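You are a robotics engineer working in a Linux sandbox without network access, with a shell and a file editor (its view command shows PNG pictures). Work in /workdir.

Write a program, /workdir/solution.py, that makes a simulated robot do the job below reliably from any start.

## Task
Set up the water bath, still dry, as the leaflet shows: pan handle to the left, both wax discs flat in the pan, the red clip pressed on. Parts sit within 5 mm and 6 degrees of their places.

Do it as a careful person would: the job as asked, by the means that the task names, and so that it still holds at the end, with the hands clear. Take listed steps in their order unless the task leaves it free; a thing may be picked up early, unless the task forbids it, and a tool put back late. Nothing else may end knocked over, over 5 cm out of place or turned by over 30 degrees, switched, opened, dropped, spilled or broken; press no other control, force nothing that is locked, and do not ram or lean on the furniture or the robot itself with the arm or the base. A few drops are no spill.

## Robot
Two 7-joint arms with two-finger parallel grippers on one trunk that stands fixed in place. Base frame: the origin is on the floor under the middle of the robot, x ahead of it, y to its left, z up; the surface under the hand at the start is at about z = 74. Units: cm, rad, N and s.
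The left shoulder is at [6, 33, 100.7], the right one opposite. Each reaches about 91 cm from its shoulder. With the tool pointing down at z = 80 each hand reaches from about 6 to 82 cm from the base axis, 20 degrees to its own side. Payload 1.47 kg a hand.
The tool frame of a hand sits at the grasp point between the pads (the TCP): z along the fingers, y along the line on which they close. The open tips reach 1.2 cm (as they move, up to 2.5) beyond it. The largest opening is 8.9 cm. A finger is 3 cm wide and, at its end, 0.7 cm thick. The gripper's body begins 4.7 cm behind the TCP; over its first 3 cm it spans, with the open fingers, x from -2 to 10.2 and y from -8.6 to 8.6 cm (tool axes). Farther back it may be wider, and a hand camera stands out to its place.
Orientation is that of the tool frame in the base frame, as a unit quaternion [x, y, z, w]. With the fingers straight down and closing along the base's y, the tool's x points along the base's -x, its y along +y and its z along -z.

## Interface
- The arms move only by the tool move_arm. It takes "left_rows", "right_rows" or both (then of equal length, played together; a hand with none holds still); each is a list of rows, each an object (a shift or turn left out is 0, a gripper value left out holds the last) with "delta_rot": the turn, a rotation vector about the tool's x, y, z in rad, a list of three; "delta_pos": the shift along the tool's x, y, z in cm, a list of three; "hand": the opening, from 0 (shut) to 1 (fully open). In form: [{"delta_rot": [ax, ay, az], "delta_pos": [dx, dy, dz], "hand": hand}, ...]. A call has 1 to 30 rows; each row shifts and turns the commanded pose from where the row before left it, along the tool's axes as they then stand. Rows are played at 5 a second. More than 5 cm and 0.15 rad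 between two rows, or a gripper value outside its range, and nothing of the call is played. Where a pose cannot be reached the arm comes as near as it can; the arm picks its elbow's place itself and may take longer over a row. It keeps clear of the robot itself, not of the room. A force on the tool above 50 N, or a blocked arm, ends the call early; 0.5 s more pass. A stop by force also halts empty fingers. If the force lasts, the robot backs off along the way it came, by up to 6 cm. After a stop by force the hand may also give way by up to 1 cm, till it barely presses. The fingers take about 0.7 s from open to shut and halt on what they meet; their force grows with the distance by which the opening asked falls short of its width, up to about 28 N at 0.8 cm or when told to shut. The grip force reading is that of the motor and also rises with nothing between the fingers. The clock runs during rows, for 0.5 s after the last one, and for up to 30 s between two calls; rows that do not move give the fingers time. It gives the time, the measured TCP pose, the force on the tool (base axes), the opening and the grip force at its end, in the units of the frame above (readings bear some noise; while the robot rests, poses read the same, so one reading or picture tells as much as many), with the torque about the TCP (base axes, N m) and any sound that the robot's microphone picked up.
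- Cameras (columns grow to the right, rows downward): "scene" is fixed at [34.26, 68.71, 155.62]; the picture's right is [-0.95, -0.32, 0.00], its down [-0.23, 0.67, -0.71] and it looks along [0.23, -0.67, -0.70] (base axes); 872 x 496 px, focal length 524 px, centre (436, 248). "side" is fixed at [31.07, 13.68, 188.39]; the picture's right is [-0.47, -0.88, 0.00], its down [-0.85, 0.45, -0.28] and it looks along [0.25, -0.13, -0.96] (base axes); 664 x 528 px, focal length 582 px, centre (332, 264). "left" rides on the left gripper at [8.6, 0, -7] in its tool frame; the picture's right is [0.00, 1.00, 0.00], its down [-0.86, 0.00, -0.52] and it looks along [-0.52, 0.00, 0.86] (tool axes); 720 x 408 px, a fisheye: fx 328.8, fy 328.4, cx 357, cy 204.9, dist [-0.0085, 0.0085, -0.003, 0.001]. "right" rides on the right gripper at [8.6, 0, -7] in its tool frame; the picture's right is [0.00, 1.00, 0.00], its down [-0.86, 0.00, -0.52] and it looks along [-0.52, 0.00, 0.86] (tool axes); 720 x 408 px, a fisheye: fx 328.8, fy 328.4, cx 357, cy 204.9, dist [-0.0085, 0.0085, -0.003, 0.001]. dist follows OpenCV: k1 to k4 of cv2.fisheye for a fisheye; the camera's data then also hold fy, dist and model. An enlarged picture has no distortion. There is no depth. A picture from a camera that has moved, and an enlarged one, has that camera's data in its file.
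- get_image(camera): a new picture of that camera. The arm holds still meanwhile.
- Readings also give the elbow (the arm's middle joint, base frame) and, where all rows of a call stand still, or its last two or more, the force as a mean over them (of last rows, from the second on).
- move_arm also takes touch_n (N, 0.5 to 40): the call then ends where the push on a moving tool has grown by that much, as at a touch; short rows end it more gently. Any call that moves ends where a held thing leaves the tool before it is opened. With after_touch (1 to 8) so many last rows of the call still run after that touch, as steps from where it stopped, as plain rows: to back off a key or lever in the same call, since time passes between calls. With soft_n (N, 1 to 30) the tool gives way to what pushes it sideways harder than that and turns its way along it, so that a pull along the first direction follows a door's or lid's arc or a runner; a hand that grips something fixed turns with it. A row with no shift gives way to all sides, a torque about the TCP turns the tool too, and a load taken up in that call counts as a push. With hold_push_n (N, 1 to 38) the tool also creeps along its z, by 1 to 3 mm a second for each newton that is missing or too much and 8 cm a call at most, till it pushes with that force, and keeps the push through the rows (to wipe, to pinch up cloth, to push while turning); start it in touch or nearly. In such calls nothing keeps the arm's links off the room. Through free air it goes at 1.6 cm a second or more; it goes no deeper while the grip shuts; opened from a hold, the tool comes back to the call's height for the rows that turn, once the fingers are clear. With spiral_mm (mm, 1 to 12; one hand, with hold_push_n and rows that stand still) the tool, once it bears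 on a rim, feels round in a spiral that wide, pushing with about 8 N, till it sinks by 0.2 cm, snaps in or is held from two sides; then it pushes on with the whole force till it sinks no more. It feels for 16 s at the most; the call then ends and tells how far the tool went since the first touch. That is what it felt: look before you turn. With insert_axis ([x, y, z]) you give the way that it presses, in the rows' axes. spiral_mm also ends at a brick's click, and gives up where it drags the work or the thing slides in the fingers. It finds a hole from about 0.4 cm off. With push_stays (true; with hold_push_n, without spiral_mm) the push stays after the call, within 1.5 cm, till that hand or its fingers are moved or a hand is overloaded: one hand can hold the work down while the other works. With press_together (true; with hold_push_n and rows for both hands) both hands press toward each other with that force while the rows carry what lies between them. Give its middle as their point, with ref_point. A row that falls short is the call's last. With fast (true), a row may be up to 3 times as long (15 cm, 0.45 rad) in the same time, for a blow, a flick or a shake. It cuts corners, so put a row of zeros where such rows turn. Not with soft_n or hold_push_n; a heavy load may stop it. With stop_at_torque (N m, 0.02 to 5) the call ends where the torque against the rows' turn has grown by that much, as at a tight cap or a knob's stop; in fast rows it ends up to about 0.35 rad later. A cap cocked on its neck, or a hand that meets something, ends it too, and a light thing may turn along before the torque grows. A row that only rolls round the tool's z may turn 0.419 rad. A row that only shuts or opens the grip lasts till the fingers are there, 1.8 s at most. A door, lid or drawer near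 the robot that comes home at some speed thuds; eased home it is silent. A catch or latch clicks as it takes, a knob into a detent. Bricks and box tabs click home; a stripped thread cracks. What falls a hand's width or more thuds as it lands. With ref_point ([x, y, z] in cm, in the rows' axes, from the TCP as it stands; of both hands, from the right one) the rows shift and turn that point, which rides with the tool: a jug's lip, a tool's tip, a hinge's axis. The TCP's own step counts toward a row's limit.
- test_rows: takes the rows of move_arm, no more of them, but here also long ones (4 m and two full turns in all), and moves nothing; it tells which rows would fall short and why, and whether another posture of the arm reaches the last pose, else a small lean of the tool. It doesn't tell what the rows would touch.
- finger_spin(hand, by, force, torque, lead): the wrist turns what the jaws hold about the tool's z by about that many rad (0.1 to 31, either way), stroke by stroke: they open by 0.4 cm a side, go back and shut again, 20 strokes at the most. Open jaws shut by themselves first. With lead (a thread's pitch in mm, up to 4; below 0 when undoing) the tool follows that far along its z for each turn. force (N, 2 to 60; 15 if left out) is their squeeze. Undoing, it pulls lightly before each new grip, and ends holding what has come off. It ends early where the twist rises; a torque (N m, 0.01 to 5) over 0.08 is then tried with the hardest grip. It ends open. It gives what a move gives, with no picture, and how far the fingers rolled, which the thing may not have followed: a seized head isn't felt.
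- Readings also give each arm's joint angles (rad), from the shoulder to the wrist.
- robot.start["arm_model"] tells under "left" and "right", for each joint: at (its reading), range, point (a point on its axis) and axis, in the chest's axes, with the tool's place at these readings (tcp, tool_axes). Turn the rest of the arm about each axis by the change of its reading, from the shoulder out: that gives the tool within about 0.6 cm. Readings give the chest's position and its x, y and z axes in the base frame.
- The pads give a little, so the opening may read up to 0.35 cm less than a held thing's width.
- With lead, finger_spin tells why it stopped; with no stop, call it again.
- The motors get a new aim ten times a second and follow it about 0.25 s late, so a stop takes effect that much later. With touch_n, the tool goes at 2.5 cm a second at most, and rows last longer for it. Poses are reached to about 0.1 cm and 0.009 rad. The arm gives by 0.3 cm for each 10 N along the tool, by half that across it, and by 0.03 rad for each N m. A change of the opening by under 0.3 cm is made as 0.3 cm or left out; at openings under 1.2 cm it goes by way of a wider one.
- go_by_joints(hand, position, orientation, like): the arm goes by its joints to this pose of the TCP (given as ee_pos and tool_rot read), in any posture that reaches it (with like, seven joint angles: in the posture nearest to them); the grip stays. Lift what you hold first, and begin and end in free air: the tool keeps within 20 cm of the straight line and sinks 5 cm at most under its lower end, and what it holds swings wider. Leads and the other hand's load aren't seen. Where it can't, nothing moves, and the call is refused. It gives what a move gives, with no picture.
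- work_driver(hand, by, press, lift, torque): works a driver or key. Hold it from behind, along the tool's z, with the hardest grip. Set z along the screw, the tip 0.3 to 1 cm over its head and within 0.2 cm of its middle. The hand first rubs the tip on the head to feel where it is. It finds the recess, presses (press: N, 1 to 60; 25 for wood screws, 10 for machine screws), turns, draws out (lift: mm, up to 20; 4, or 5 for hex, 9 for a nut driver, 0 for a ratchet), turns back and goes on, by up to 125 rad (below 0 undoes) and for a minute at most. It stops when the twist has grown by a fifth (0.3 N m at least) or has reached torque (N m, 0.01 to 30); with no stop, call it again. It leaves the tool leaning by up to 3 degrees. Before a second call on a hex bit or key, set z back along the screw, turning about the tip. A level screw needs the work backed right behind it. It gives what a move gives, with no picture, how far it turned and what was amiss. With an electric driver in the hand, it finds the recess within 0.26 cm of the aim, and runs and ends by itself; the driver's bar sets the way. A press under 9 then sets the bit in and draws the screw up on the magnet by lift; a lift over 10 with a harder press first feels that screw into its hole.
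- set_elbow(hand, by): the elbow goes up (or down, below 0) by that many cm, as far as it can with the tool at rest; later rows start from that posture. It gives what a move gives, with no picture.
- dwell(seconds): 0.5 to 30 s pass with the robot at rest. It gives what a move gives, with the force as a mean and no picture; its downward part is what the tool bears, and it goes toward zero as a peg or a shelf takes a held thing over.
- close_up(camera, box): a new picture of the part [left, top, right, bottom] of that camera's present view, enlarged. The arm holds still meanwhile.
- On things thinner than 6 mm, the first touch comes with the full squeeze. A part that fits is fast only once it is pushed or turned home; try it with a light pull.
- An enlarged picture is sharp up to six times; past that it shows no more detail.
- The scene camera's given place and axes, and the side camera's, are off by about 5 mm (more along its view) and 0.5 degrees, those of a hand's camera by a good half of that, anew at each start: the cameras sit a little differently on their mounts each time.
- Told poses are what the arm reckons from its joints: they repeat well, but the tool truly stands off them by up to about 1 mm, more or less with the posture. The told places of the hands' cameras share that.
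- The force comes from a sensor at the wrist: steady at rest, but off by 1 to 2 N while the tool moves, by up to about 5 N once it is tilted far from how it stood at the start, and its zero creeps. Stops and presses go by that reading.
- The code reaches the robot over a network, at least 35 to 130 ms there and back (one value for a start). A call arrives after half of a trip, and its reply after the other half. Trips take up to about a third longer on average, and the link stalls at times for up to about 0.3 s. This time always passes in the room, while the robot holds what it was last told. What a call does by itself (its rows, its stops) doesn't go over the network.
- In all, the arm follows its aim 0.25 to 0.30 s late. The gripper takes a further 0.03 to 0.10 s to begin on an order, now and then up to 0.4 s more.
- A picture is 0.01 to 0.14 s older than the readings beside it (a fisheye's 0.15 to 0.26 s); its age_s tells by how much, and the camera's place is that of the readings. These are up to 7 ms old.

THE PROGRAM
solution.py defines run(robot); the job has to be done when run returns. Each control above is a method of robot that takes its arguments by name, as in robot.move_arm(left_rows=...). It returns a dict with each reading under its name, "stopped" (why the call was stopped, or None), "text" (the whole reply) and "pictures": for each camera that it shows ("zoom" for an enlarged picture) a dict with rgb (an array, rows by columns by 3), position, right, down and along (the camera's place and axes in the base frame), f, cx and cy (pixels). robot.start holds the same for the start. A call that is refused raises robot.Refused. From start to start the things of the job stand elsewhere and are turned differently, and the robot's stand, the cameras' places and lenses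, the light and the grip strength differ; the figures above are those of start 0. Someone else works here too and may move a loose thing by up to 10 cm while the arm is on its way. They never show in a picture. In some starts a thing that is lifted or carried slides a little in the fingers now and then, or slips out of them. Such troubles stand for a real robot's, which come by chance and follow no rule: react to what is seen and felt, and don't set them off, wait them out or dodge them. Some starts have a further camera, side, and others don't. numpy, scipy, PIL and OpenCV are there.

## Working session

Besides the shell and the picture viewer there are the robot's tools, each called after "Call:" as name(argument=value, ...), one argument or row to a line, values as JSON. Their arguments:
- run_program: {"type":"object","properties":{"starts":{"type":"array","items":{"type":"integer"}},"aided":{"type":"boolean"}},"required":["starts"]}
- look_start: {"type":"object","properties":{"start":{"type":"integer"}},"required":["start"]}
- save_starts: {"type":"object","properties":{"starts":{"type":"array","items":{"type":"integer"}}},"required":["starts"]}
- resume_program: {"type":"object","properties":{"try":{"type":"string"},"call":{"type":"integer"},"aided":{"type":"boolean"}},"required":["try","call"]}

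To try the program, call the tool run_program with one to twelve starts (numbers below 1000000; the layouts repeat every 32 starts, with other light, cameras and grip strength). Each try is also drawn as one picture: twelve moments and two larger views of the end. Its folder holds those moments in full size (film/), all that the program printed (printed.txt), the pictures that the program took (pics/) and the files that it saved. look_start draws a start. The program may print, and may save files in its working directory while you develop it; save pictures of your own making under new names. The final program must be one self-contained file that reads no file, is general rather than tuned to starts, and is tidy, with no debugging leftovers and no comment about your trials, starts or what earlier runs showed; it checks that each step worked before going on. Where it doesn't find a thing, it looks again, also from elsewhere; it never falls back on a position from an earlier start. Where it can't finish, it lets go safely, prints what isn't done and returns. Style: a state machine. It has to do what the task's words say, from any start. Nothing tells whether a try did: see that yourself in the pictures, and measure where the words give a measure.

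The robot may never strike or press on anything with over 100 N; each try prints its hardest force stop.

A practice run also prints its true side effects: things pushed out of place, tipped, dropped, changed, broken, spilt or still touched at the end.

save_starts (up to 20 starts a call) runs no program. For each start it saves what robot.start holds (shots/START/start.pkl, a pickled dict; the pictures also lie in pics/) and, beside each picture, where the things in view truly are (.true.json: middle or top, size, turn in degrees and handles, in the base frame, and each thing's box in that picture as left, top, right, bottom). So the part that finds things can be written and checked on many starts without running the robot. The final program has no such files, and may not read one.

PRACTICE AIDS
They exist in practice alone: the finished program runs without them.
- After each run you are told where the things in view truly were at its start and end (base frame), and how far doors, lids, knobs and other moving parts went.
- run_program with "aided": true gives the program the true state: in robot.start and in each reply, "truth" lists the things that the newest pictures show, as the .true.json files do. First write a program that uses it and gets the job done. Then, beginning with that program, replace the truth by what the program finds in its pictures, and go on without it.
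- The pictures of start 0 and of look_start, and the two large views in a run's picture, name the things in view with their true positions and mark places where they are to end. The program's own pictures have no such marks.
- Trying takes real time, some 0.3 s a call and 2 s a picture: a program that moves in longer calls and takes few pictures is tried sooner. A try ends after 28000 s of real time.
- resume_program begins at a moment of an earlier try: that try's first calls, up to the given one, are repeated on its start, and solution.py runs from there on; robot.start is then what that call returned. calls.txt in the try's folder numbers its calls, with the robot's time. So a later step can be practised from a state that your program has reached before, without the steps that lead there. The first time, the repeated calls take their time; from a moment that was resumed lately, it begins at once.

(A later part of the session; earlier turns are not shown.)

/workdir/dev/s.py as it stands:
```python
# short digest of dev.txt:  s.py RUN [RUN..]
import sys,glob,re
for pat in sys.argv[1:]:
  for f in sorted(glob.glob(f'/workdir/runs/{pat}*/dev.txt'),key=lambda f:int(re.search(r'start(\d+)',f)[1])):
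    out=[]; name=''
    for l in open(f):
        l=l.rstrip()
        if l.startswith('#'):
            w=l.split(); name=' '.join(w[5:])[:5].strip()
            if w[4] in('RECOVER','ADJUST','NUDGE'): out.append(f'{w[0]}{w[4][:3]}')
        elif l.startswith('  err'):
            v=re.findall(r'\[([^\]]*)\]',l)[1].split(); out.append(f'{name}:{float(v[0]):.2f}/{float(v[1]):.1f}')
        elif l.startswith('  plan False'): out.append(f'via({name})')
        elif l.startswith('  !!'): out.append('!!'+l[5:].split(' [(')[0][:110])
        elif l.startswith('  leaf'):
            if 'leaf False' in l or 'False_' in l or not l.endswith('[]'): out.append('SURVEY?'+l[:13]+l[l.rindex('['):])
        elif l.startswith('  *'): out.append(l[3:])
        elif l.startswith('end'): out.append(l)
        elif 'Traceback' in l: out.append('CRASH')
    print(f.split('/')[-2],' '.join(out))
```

Call:
run_program(
  starts=[53,54,55,56,57,58,59,60],
)

```text
start 53: the program ran to its end; ended at 1766 s after 954 calls; force stops 0; side effects: none; picture: runs/065_start53/film.png
truly, at the start (base frame, cm): enamel pot middle [69.5, 36.5, 78.3], turned 0.0 degrees; trivet middle [47.0, 29.6, 76.1], turned -93.0 degrees; steam collar middle [71.0, -27.7, 76.7], turned 12.0 degrees; melting pan middle [51.6, -18.3, 80.4], turned -116.0 degrees; wax disc middle [48.7, 16.9, 76.1], turned 95.0 degrees; wax disc middle [63.0, 22.5, 76.1], turned -90.0 degrees; dial thermometer middle [75.3, 16.8, 77.2], turned -98.0 degrees; thermometer clip middle [56.7, -3.5, 76.4], turned -122.0 degrees; wax warmer middle [62.4, 8.0, 78.2], turned -90.0 degrees; yellow work board middle [62.0, 8.0, 76.9], turned -90.0 degrees
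truly, at the end (base frame, cm): enamel pot middle [63.1, 8.0, 84.1], turned -90.0 degrees; trivet middle [63.1, 6.7, 82.3], turned -90.0 degrees; steam collar middle [63.0, 8.0, 87.8], turned 90.0 degrees; melting pan middle [63.1, 12.9, 88.2], turned -91.0 degrees; wax disc middle [63.1, 8.0, 84.3], turned 52.0 degrees; wax disc middle [63.0, 8.1, 85.9], turned 172.0 degrees; dial thermometer middle [62.9, 5.2, 91.7], turned -2.0 degrees; thermometer clip middle [62.9, 4.4, 92.8], turned -91.0 degrees
pick: FAULT thermometer
carry: FAULT collar
pick: the collar is not seen in the fingers
pick: FAULT pan
pick: the pan is not where it was
pick: FAULT lower wax disc
pick: the left arm stopped in row 12 (left hand): the held thing left the tool; the commanded pose is now the measured one
carry: FAULT upper wax disc
The water bath is set up.

start 54: the program ran to its end; ended at 1494 s after 792 calls; force stops 0; side effects: none; picture: runs/065_start54/film.png
truly, at the start (base frame, cm): enamel pot middle [71.8, 33.8, 78.3], turned -79.0 degrees; trivet middle [51.4, 28.2, 76.2], turned 9.0 degrees; steam collar middle [74.1, -36.4, 76.7], turned 97.0 degrees; melting pan middle [56.7, -36.8, 80.4], turned 99.0 degrees; wax disc middle [54.1, 4.3, 76.1], turned 139.0 degrees; wax disc middle [68.0, 12.5, 76.1], turned -90.0 degrees; dial thermometer middle [79.4, -7.5, 77.2], turned 146.0 degrees; thermometer clip middle [70.1, -14.2, 76.4], turned 0.0 degrees
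truly, at the end (base frame, cm): enamel pot middle [68.0, -1.8, 84.1], turned -90.0 degrees; trivet middle [68.1, -3.2, 82.3], turned -90.0 degrees; steam collar middle [68.1, -1.8, 87.8], turned 90.0 degrees; melting pan middle [68.2, 3.1, 88.2], turned -91.0 degrees; wax disc middle [68.1, -2.0, 85.9], turned -93.0 degrees; wax disc middle [68.1, -1.8, 84.3], turned -46.0 degrees; dial thermometer middle [68.1, -4.6, 91.7], turned 175.0 degrees; thermometer clip middle [68.1, -5.5, 92.8], turned -92.0 degrees
pick: FAULT thermometer
pick: FAULT pan
carry: FAULT lower wax disc
pick: FAULT upper wax disc
carry: FAULT clip
The water bath is set up.

start 55: the program ran to its end; ended at 1587 s after 781 calls; force stops 0; side effects: none; picture: runs/065_start55/film.png
truly, at the start (base frame, cm): enamel pot middle [69.5, 26.5, 78.3], turned 0.0 degrees; trivet middle [52.8, 36.0, 76.1], turned 162.0 degrees; steam collar middle [71.9, -35.1, 76.7], turned 92.0 degrees; melting pan middle [50.0, -39.0, 80.4], turned 28.0 degrees; wax disc middle [51.5, 10.7, 76.1], turned -81.0 degrees; wax disc middle [62.0, 11.8, 76.1], turned -96.0 degrees; dial thermometer middle [75.4, -2.8, 77.2], turned -150.0 degrees; thermometer clip middle [58.3, -14.8, 76.4], turned 38.0 degrees; wax warmer middle [62.4, -2.0, 78.2], turned -90.0 degrees; yellow work board middle [62.0, -2.0, 76.9], turned -90.0 degrees
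truly, at the end (base frame, cm): enamel pot middle [63.1, -2.2, 84.1], turned 90.0 degrees; trivet middle [61.9, -1.4, 82.3], turned 150.0 degrees; steam collar middle [63.0, -2.0, 87.8], turned 90.0 degrees; melting pan middle [63.2, 2.6, 88.2], turned -91.0 degrees; wax disc middle [63.1, -2.1, 85.9], turned 178.0 degrees; wax disc middle [63.2, -2.1, 84.3], turned 65.0 degrees; dial thermometer middle [63.1, -5.1, 91.7], turned -147.0 degrees; thermometer clip middle [63.1, -5.9, 92.8], turned -91.0 degrees
carry: FAULT pot
pick: FAULT trivet
pick: FAULT collar
pick: FAULT pan
carry: FAULT thermometer
The water bath is set up.

start 56: the program ran to its end; ended at 1512 s after 791 calls; force stops 0; side effects: none; picture: runs/065_start56/film.png
truly, at the start (base frame, cm): enamel pot middle [72.6, 45.0, 78.3], turned -139.0 degrees; trivet middle [47.2, 35.0, 76.1], turned 54.0 degrees; steam collar middle [70.7, -29.5, 76.7], turned 82.0 degrees; melting pan middle [52.2, -18.8, 80.4], turned -118.0 degrees; wax disc middle [51.9, 22.4, 76.1], turned 73.0 degrees; wax disc middle [68.6, 21.9, 76.1], turned -78.0 degrees; dial thermometer middle [49.3, -4.5, 77.2], turned -14.0 degrees; thermometer clip middle [67.4, -6.5, 76.4], turned 96.0 degrees; wax warmer middle [62.4, 8.0, 78.2], turned -90.0 degrees; yellow work board middle [62.0, 8.0, 76.9], turned -90.0 degrees
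truly, at the end (base frame, cm): enamel pot middle [63.0, 7.9, 84.1], turned 90.0 degrees; trivet middle [64.2, 8.8, 82.3], turned 30.0 degrees; steam collar middle [62.9, 8.0, 87.8], turned 90.0 degrees; melting pan middle [63.0, 12.9, 88.2], turned -90.0 degrees; wax disc middle [63.0, 8.3, 84.3], turned 28.0 degrees; wax disc middle [63.1, 8.0, 85.9], turned -123.0 degrees; dial thermometer middle [63.0, 5.1, 91.7], turned -28.0 degrees; thermometer clip middle [63.0, 4.3, 92.8], turned -91.0 degrees
pick: FAULT upper wax disc
pick: FAULT pot
pick: FAULT trivet
carry: FAULT collar
carry: the pan sits badly in the fingers
carry: FAULT lower wax disc
The water bath is set up.

start 57: the program ran to its end; ended at 1704 s after 873 calls; force stops 0; side effects: none; picture: runs/065_start57/film.png
truly, at the start (base frame, cm): enamel pot middle [74.5, 21.5, 78.3], turned 0.0 degrees; trivet middle [57.4, 29.8, 76.1], turned 27.0 degrees; steam collar middle [77.2, -39.3, 76.7], turned 92.0 degrees; melting pan middle [57.5, -32.2, 80.4], turned -90.0 degrees; wax disc middle [51.8, 4.0, 76.1], turned 118.0 degrees; wax disc middle [62.5, 16.1, 76.1], turned -77.0 degrees; dial thermometer middle [75.6, 4.6, 77.2], turned -65.0 degrees; thermometer clip middle [61.1, -19.2, 76.4], turned 59.0 degrees; wax warmer middle [67.4, -7.0, 78.2], turned -90.0 degrees; yellow work board middle [67.0, -7.0, 76.9], turned -90.0 degrees
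truly, at the end (base frame, cm): enamel pot middle [68.0, -7.2, 84.1], turned -90.0 degrees; trivet middle [68.1, -8.4, 82.3], turned -89.0 degrees; steam collar middle [68.0, -7.0, 87.8], turned 91.0 degrees; melting pan middle [68.0, -2.2, 88.2], turned -90.0 degrees; wax disc middle [68.2, -7.1, 84.3], turned 10.0 degrees; wax disc middle [68.0, -7.0, 85.9], turned -171.0 degrees; dial thermometer middle [68.1, -9.9, 91.7], turned -8.0 degrees; thermometer clip middle [68.0, -10.8, 92.8], turned -90.0 degrees
pick: FAULT upper wax disc
pick: FAULT pot
carry: FAULT trivet
pick: the left arm stopped in row 6 (left hand): the held thing left the tool; the commanded pose is now the measured one
pick: FAULT collar
carry: FAULT pan
carry: the right arm stopped in row 7 (right hand): the held thing left the tool; the commanded pose is now the measured one
The water bath is set up.

start 58: the program ran to its end; ended at 1625 s after 866 calls; force stops 0; side effects: none; picture: runs/065_start58/film.png
truly, at the start (base frame, cm): enamel pot middle [74.6, 30.0, 78.3], turned 17.0 degrees; trivet middle [55.3, 35.9, 76.1], turned -53.0 degrees; steam collar middle [78.1, -34.9, 76.7], turned 77.0 degrees; melting pan middle [53.6, -39.0, 80.4], turned 40.0 degrees; wax disc middle [49.8, 13.0, 75.7], turned -56.0 degrees; wax disc middle [64.8, 13.2, 76.1], turned -86.0 degrees; dial thermometer middle [55.2, -13.8, 77.2], turned 81.0 degrees; thermometer clip middle [70.8, -14.9, 76.4], turned 91.0 degrees
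truly, at the end (base frame, cm): enamel pot middle [68.2, -2.0, 84.1], turned -90.0 degrees; trivet middle [67.0, -1.3, 82.3], turned 150.0 degrees; steam collar middle [68.1, -1.9, 87.8], turned 90.0 degrees; melting pan middle [68.2, 2.8, 88.2], turned -92.0 degrees; wax disc middle [68.0, -2.1, 85.9], turned -158.0 degrees; wax disc middle [68.1, -2.0, 84.3], turned -63.0 degrees; dial thermometer middle [68.0, -4.9, 91.7], turned 3.0 degrees; thermometer clip middle [67.9, -5.8, 92.8], turned -92.0 degrees
pick: FAULT clip
pick: FAULT thermometer
pick: the trivet is not where it was
carry: FAULT collar
pick: FAULT pan
carry: the right arm stopped in row 4 (right hand): the held thing left the tool; the commanded pose is now the measured one
The water bath is set up.

start 59: the program ran to its end; ended at 1414 s after 773 calls; force stops 0; side effects: none; picture: runs/065_start59/film.png
truly, at the start (base frame, cm): enamel pot middle [74.3, 35.8, 78.3], turned 179.0 degrees; trivet middle [55.7, 35.6, 76.1], turned -141.0 degrees; steam collar middle [71.6, -25.0, 76.7], turned -88.0 degrees; melting pan middle [57.5, -22.1, 80.4], turned -90.0 degrees; wax disc middle [57.9, 21.1, 76.1], turned -48.0 degrees; wax disc middle [75.5, 16.1, 76.1], turned 76.0 degrees; dial thermometer middle [52.2, 5.5, 75.9], turned -68.0 degrees; thermometer clip middle [68.2, -14.2, 76.4], turned -11.0 degrees; wax warmer middle [67.4, 3.0, 78.2], turned -90.0 degrees; yellow work board middle [67.0, 3.0, 76.9], turned -90.0 degrees
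truly, at the end (base frame, cm): enamel pot middle [68.1, 3.0, 84.1], turned 90.0 degrees; trivet middle [66.9, 3.7, 82.3], turned 151.0 degrees; steam collar middle [68.1, 3.0, 87.8], turned -90.0 degrees; melting pan middle [68.2, 7.9, 88.2], turned -91.0 degrees; wax disc middle [68.1, 2.8, 84.3], turned 40.0 degrees; wax disc middle [68.0, 3.0, 85.9], turned 49.0 degrees; dial thermometer middle [68.0, 0.2, 91.7], turned -11.0 degrees; thermometer clip middle [68.0, -0.6, 92.8], turned -91.0 degrees
pick: FAULT trivet
carry: FAULT collar
pick: FAULT pan
carry: FAULT clip
pick: FAULT thermometer
The water bath is set up.

start 60: the program ran to its end; ended at 1561 s after 835 calls; force stops 0; side effects: none; picture: runs/065_start60/film.png
truly, at the start (base frame, cm): enamel pot middle [72.1, 40.6, 78.3], turned -134.0 degrees; trivet middle [48.7, 22.8, 76.1], turned 92.0 degrees; steam collar middle [71.8, -31.6, 76.7], turned 75.0 degrees; melting pan middle [52.5, -22.2, 80.4], turned -90.0 degrees; wax disc middle [47.3, 9.0, 76.1], turned 61.0 degrees; wax disc middle [65.2, 16.6, 76.1], turned 56.0 degrees; dial thermometer middle [75.5, 10.1, 77.2], turned -125.0 degrees; thermometer clip middle [77.6, -12.3, 76.4], turned -85.0 degrees; wax warmer middle [62.4, 3.0, 78.2], turned -90.0 degrees; yellow work board middle [62.0, 3.0, 76.9], turned -90.0 degrees
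truly, at the end (base frame, cm): enamel pot middle [63.0, 3.0, 84.1], turned 90.0 degrees; trivet middle [64.1, 3.7, 82.3], turned 30.0 degrees; steam collar middle [63.0, 3.1, 87.8], turned 90.0 degrees; melting pan middle [63.0, 7.9, 88.2], turned -91.0 degrees; wax disc middle [63.0, 3.1, 84.3], turned 11.0 degrees; wax disc middle [63.2, 3.1, 85.9], turned 72.0 degrees; dial thermometer middle [63.0, 0.3, 91.7], turned -24.0 degrees; thermometer clip middle [63.0, -0.7, 92.8], turned -91.0 degrees
pick: FAULT upper wax disc
pick: FAULT thermometer
carry: FAULT pot
pick: the pot is not seen in the fingers
carry: FAULT trivet
pick: the collar is not where it was
pick: FAULT clip
The water bath is set up.
```

```bash
cd /workdir && python3 dev/s.py 065 | head -80 && ls && ls dev
```

```text
065_start53  FAULTS [('therm', 1), ('lower', 1), ('pan', 1), ('upper', 2), ('colla', 2)] via(upper) via(therm) !!Trouble('FAULT thermometer') #77REC  putback ok via(therm) pot:0.10/0.7 trive:0.10/0.0 !!Trouble('FAULT collar') #230REC  putback held !!Trouble('the collar is not seen in the fingers') #290REC  putback ok colla:0.04/0.1 !!Trouble('FAULT pan') #384REC  putback ok !!Lost('the pan is not where it was') #427REC via(pan) pan:0.08/0.4 !!Trouble('FAULT lower wax disc') #534REC  putback ok lower:0.12/0.0 !!Trouble('the left arm stopped in row 12 (left hand): the held thing left the tool; the commanded pose is now t #624REC !!Trouble('FAULT upper wax disc') #689REC  putback held upper:0.80/0.0 #773NUD upper:0.06/0.0 clip:0.03/0.5 therm:0.07/0.0  FINAL pot:0.03/0.5 tri:0.08/0.1 col:0.10/0.2 pan:0.10/0.8 low:0.17/0.0 upp:0.03/0.0 cli:0.00/0.0 the:0.04/0.0 end #954 t1766 w2338
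065_start54  FAULTS [('upper', 1), ('pan', 1), ('therm', 1), ('lower', 2), ('clip', 2)] via(lower) via(therm) !!Trouble('FAULT thermometer') #78REC  putback ok via(therm) pot:0.12/0.4 trive:0.03/0.1 colla:0.06/0.1 !!Trouble('FAULT pan') #263REC  putback ok pan:0.15/0.6 !!Trouble('FAULT lower wax disc') #359REC  putback held lower:0.06/0.0 !!Trouble('FAULT upper wax disc') #457REC  putback ok upper:0.23/0.0 #537NUD upper:0.16/0.0 !!Trouble('FAULT clip') #575REC  putback held clip:0.08/0.0 therm:0.06/0.0  FINAL pot:0.10/0.4 tri:0.03/0.1 col:0.10/0.0 pan:0.14/0.7 low:0.07/0.0 upp:0.17/0.0 cli:0.00/0.0 the:0.08/0.0 end #792 t1494 w1955
065_start55  FAULTS [('pan', 1), ('colla', 1), ('trive', 1), ('therm', 2), ('pot', 2)] via(lower) via(therm) !!Trouble('FAULT pot') #106REC  putback held pot:0.13/0.6 !!Trouble('FAULT trivet') #186REC  putback ok trive:0.03/0.2 !!Trouble('FAULT collar') #279REC  putback ok colla:0.08/0.1 !!Trouble('FAULT pan') #373REC  putback ok pan:0.18/0.9 lower:0.07/0.0 upper:0.73/0.0 #523NUD upper:0.09/0.0 clip:0.19/2.7 !!Trouble('FAULT thermometer') #650REC  putback held therm:0.14/0.0  FINAL pot:0.10/0.1 tri:0.05/0.3 col:0.12/0.1 pan:0.26/0.6 low:0.11/0.0 upp:0.06/0.0 cli:0.00/0.0 the:0.05/0.0 end #781 t1587 w2115
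065_start56  FAULTS [('trive', 1), ('upper', 1), ('pot', 1), ('lower', 2), ('colla', 2)] via(upper) !!Trouble('FAULT upper wax disc') #56REC  putback ok via(upper) via(clip) !!Trouble('FAULT pot') #144REC  putback ok pot:0.14/0.4 !!Trouble('FAULT trivet') #227REC  putback ok trive:0.12/0.1 !!Trouble('FAULT collar') #317REC  putback held colla:0.10/0.0 !!Trouble('the pan sits badly in the fingers') #417REC  putback ok pan:0.10/0.5 !!Trouble('FAULT lower wax disc') #513REC  putback held lower:0.17/0.0 upper:0.14/0.0 #622NUD #622NUD #622NUD clip:0.11/3.7 therm:0.08/0.0  FINAL pot:0.08/0.4 tri:0.10/0.1 col:0.01/0.3 pan:0.06/0.2 low:0.23/0.0 upp:0.19/0.0 cli:0.00/0.0 the:0.08/0.0 end #791 t1512 w1987
065_start57  FAULTS [('colla', 1), ('pot', 1), ('upper', 1), ('pan', 2), ('trive', 2)] via(upper) !!Trouble('FAULT upper wax disc') #55REC  putback ok via(upper) via(clip) via(therm) !!Trouble('FAULT pot') #169REC  putback ok pot:0.11/0.1 !!Trouble('FAULT trivet') #251REC  putback held !!Trouble('the left arm stopped in row 6 (left hand): the held thing left the tool; the commanded pose is now th #299REC trive:0.09/0.6 !!Trouble('FAULT collar') #386REC  putback ok colla:0.14/0.6 !!Trouble('FAULT pan') #491REC  putback held pan:0.06/0.1 !!Trouble('the right arm stopped in row 7 (right hand): the held thing left the tool; the commanded pose is now  #581REC lower:0.30/0.0 upper:0.54/0.0 #689NUD upper:0.31/0.0 #702NUD upper:0.03/0.0 clip:0.08/2.6 therm:0.05/0.0  FINAL pot:0.16/0.1 tri:0.12/0.6 col:0.15/0.6 pan:0.10/0.4 low:0.15/0.0 upp:0.03/0.0 cli:0.00/0.0 the:0.06/0.0 end #873 t1704 w2242
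065_start58  FAULTS [('pan', 1), ('therm', 1), ('clip', 1), ('colla', 2), ('upper', 2)] via(lower) via(clip) !!Trouble('FAULT clip') #76REC  putback ok via(clip) via(therm) !!Trouble('FAULT thermometer') #145REC  putback ok pot:0.15/0.3 !!Lost('the trivet is not where it was') #224REC trive:0.12/0.0 !!Trouble('FAULT collar') #324REC  putback held colla:0.13/0.3 !!Trouble('FAULT pan') #423REC  putback ok pan:0.11/0.2 lower:0.21/0.0 !!Trouble('the right arm stopped in row 4 (right hand): the held thing left the tool; the commanded pose is now  #558REC  putback held via(therm) upper:1.01/0.0 #652NUD upper:0.32/0.0 #665NUD upper:0.22/0.0 #678NUD upper:0.36/0.0 #691NUD upper:0.05/0.0 clip:0.08/3.2 therm:0.09/0.0  FINAL pot:0.15/0.3 tri:0.10/0.0 col:0.03/0.4 pan:0.17/2.0 low:0.06/0.0 upp:0.14/0.0 cli:0.00/0.0 the:0.06/0.0 end #866 t1625 w2177
065_start59  FAULTS [('trive', 1), ('therm', 1), ('pan', 1), ('clip', 2), ('colla', 2)] via(upper) pot:0.11/0.5 !!Trouble('FAULT trivet') #114REC  putback ok trive:0.10/0.6 !!Trouble('FAULT collar') #206REC  putback held colla:0.03/0.5 !!Trouble('FAULT pan') #298REC  putback ok pan:0.10/0.7 lower:0.25/0.0 upper:0.11/0.0 #440NUD upper:0.04/0.0 #453NUD #453NUD !!Trouble('FAULT clip') #479REC  putback held clip:0.09/3.1 !!Trouble('FAULT thermometer') #645REC  putback ok therm:0.09/0.0  FINAL pot:0.07/0.4 tri:0.14/0.6 col:0.11/0.4 pan:0.20/1.4 low:0.22/0.0 upp:0.02/0.0 cli:0.00/0.0 the:0.03/0.0 end #773 t1414 w1856
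065_start60  FAULTS [('therm', 1), ('clip', 1), ('upper', 1), ('pot', 2), ('trive', 2)] via(upper) !!Trouble('FAULT upper wax disc') #53REC  putback ok via(upper) via(therm) !!Trouble('FAULT thermometer') #117REC  putback ok via(therm)  LETGO !!Trouble('FAULT pot') #182REC  putback held via(therm) !!Trouble('the pot is not seen in the fingers') #250REC  putback held pot:0.03/0.2 !!Trouble('FAULT trivet') #334REC  putback held trive:0.14/0.1 !!Lost('the collar is not where it was') #423REC colla:0.11/0.0 pan:0.07/0.4 lower:0.04/0.0 upper:0.19/0.0 !!Trouble('FAULT clip') #628REC  putback ok clip:0.04/2.8 therm:0.06/0.0  FINAL pot:0.04/0.1 tri:0.15/0.1 col:0.11/0.1 pan:0.05/0.7 low:0.05/0.0 upp:0.23/0.0 cli:0.00/0.0 the:0.07/0.0 end #835 t1561 w2169
dev
pics
runs
shots
solution.py
src
start0
tmp
acc.py
b.py
ba.py
ba0.py
ba1.py
base.py
build.py
cal2.py
cal3.py
cal4.py
cal5.py
cal6.py
cal7.py
clipstat.py
colstat.py
ed.py
fin.py
h.py
lib.py
missst.py
models0.py
mont.py
off.py
ortho.py
ov.py
pads.py
pan177.py
pancol.py
rec.py
resid.py
s.py
sim.py
simdrop.py
t1.py
t10.py
t11.py
t12.py
t13.py
t2.py
t3.py
t4.py
t5.py
t6.py
t7.py
t8.py
t9.py
tools.py
why.py
worth.py
x1.py
x2.py
x3.py
x_block.py
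x_contact.py
x_drop.py
x_fault.py
x_sag.py
x_survey.py
```

```bash
cd /workdir && ls runs | tail -20; ls runs/065_start60 | head; grep -n "LETGO" -B25 -A25 runs/065_start60/dev.txt | cut -c1-220
```

```text
060_start27
060_start28
060_start29
060_start30
060_start31
061_start24
062_start148
062_start180
062_start197
062_start24
063_start24
064_start24
065_start53
065_start54
065_start55
065_start56
065_start57
065_start58
065_start59
065_start60
calls.txt
dev.txt
film
film.png
joints.txt
pics
printed.txt
s000_START.pkl
s002_SURVEY.pkl
s037_CHECK.pkl
27-  #95 measure_grip upper wax disc 0.83 [0.83] 115 d [ 0.02  0.    0.02  0.13 -0.31 -0.  ] at [65.13 16.57 81.27] tilt 0.1 hd -90.5
28-#95 t197 w314 cpu52 SET_DOWN upper wax disc
29-   #98 move_arm stop: stopped in row 11 (left hand): touch [] [-0.3 -0.2  0.2]
30-#100 t207 w328 cpu52 CHOOSE upper wax disc
31-#100 t207 w329 cpu52 CHECK thermometer
32-  #107 inspect thermometer 0.79 [0.76 0.82] 378 d [ 0.01 -0.01 -0.08  0.07  0.1  -0.19] at [72.66 11.66 77.21] tilt 90.2 hd -124.6
33-#107 t217 w342 cpu53 PLAN thermometer
34-  plan False 2.6 l w0.34 g1.9 c0.5 sl26 at[74.9  10.66 78.79] cam-29 -> l w0.34 g1.0 c0.2 sl20 at[69.91 19.81 78.81] cam-90
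35-#107 t217 w353 cpu61 PICK thermometer
36-  #111 glance thermometer 0.66 [0.66] 113 d [-0.03 -0.   -0.    0.   -0.   -0.17] at [72.63 11.65 77.21] tilt 90.2 hd -124.8
37-  !! Trouble('FAULT thermometer') [(array([-0.07,  0.87,  0.36,  1.28,  0.19,  0.85, -0.53]), array([74.15, 13.29, 84.12]))]
38-#117 t243 w380 cpu61 RECOVER thermometer
39-  * putback ok
40-#123 t257 w399 cpu61 SURVEY thermometer
41-  leaf True cal [(np.True_, array([ 0.33,  0.02, -0.44,  0.22, -0.11, -0.19])), (np.True_, array([-0.05,  0.02, -0.36,  0.4 ,  0.08,  0.11]))] []
42-#142 t282 w434 cpu67 REVIEW thermometer
43-#142 t282 w434 cpu67 CHOOSE thermometer
44-#142 t282 w437 cpu69 CHECK thermometer
45-  #150 inspect thermometer 0.79 [0.73 0.85] 363 d [-0.02 -0.05 -0.09  0.23  0.33 -0.17] at [72.56 11.51 77.22] tilt 90.1 hd -124.8
46-#150 t305 w459 cpu69 PLAN thermometer
47-  plan False 2.7 l w0.34 g1.9 c0.7 sl30 at[74.89 10.65 78.74] cam-27 -> l w0.34 g1.0 c0.2 sl20 at[69.91 19.81 78.81] cam-90
48-#150 t305 w468 cpu77 PICK thermometer
49-  #153 glance thermometer 0.72 [0.72] 118 d [ 0.03  0.06 -0.    0.   -0.   -0.24] at [72.6  11.58 77.22] tilt 90.1 hd -125.0
50-  #160 measure_grip thermometer 0.82 [0.82] 37 d [-0.52  0.07 -0.53 -0.06 17.39  0.16] at [72.32 14.51 82.6 ] tilt 73.9 hd 165.9
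51-#160 t328 w495 cpu78 SET_DOWN thermometer
52:  * LETGO
53-   #161 move_arm stop: stopped in row 15 (left hand): touch [] [-0.2  0.   0.4]
54-#163 t365 w622 cpu137 CHOOSE thermometer
55-#163 t365 w622 cpu137 CHECK pot
56-  #170 inspect pot 0.81 [0.79 0.83] 410 d [-0.    0.06 -0.15 -0.    0.    0.21] at [72.04 40.6  75.13] tilt 0.0 hd 46.5
57-#170 t377 w635 cpu138 PLAN pot
58-  plan True 0.0 l w0.44 g2.0 c0.0 sl0 at[70.06 47.25 80.84] cam17 -> l w0.44 g1.1 c0.0 sl0 at[56.9   6.48 86.74] cam60
59-#170 t377 w635 cpu138 PICK pot
60-  #173 glance pot 0.7 [0.7] 191 d [-0.   -0.05  0.   -0.   -0.   -0.23] at [72.03 40.55 75.13] tilt 0.0 hd 46.3
61-  #180 measure_grip pot 0.72 [0.72] 140 d [-0.07 -0.05  0.11 -0.38 -0.26 -0.09] at [72.08 40.54 79.61] tilt 0.5 hd 46.4
62-#180 t392 w656 cpu139 CARRY pot
63-  !! Trouble('FAULT pot') [(array([ 0.58,  0.41, -0.12,  1.74,  0.06,  0.98,  1.48]), array([56.74,  6.51, 88.64]))]
64-#182 t397 w666 cpu139 RECOVER pot
65-  * putback held
66-   #188 move_arm stop: stopped in row 4 (left hand): touch [] [-0.7  0.5 -0.8]
67-#190 t414 w697 cpu140 SURVEY pot
68-  leaf True cal [(np.True_, array([ 0.34,  0.01, -0.44,  0.17, -0.14, -0.19])), (np.True_, array([-0.05,  0.02, -0.36,  0.4 ,  0.08,  0.11]))] []
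69-#209 t437 w730 cpu145 REVIEW pot
70-#209 t437 w730 cpu145 CHOOSE pot
71-#209 t437 w733 cpu147 CHECK thermometer
72-  #218 inspect thermometer 0.73 [0.66 0.81] 363 d [-0.06 -0.03 -0.03  0.41  0.58 -0.16] at [71.97 14.3  77.19] tilt 90.1 hd -124.8
73-#218 t459 w755 cpu148 PLAN thermometer
74-  plan False 1.2 l w3.78 g5.4 c1.2 sl10 at[71.59 14.79 78.25] cam-35 -> l w3.78 g4.5 c0.0 sl0 at[69.91 22.81 78.23] cam-90
75-#218 t459 w764 cpu155 PICK thermometer
76-  #221 glance thermometer 0.66 [0.66] 191 d [ 0.    0.03  0.    0.   -0.   -0.02] at [71.97 14.33 77.19] tilt 90.1 hd -124.9
77-  #228 measure_grip thermometer 0.81 [0.81] 190 d [-0.08  0.    0.08  0.   -1.05  0.13] at [72.47 15.04 83.09] tilt 90.6 hd -121.5
```

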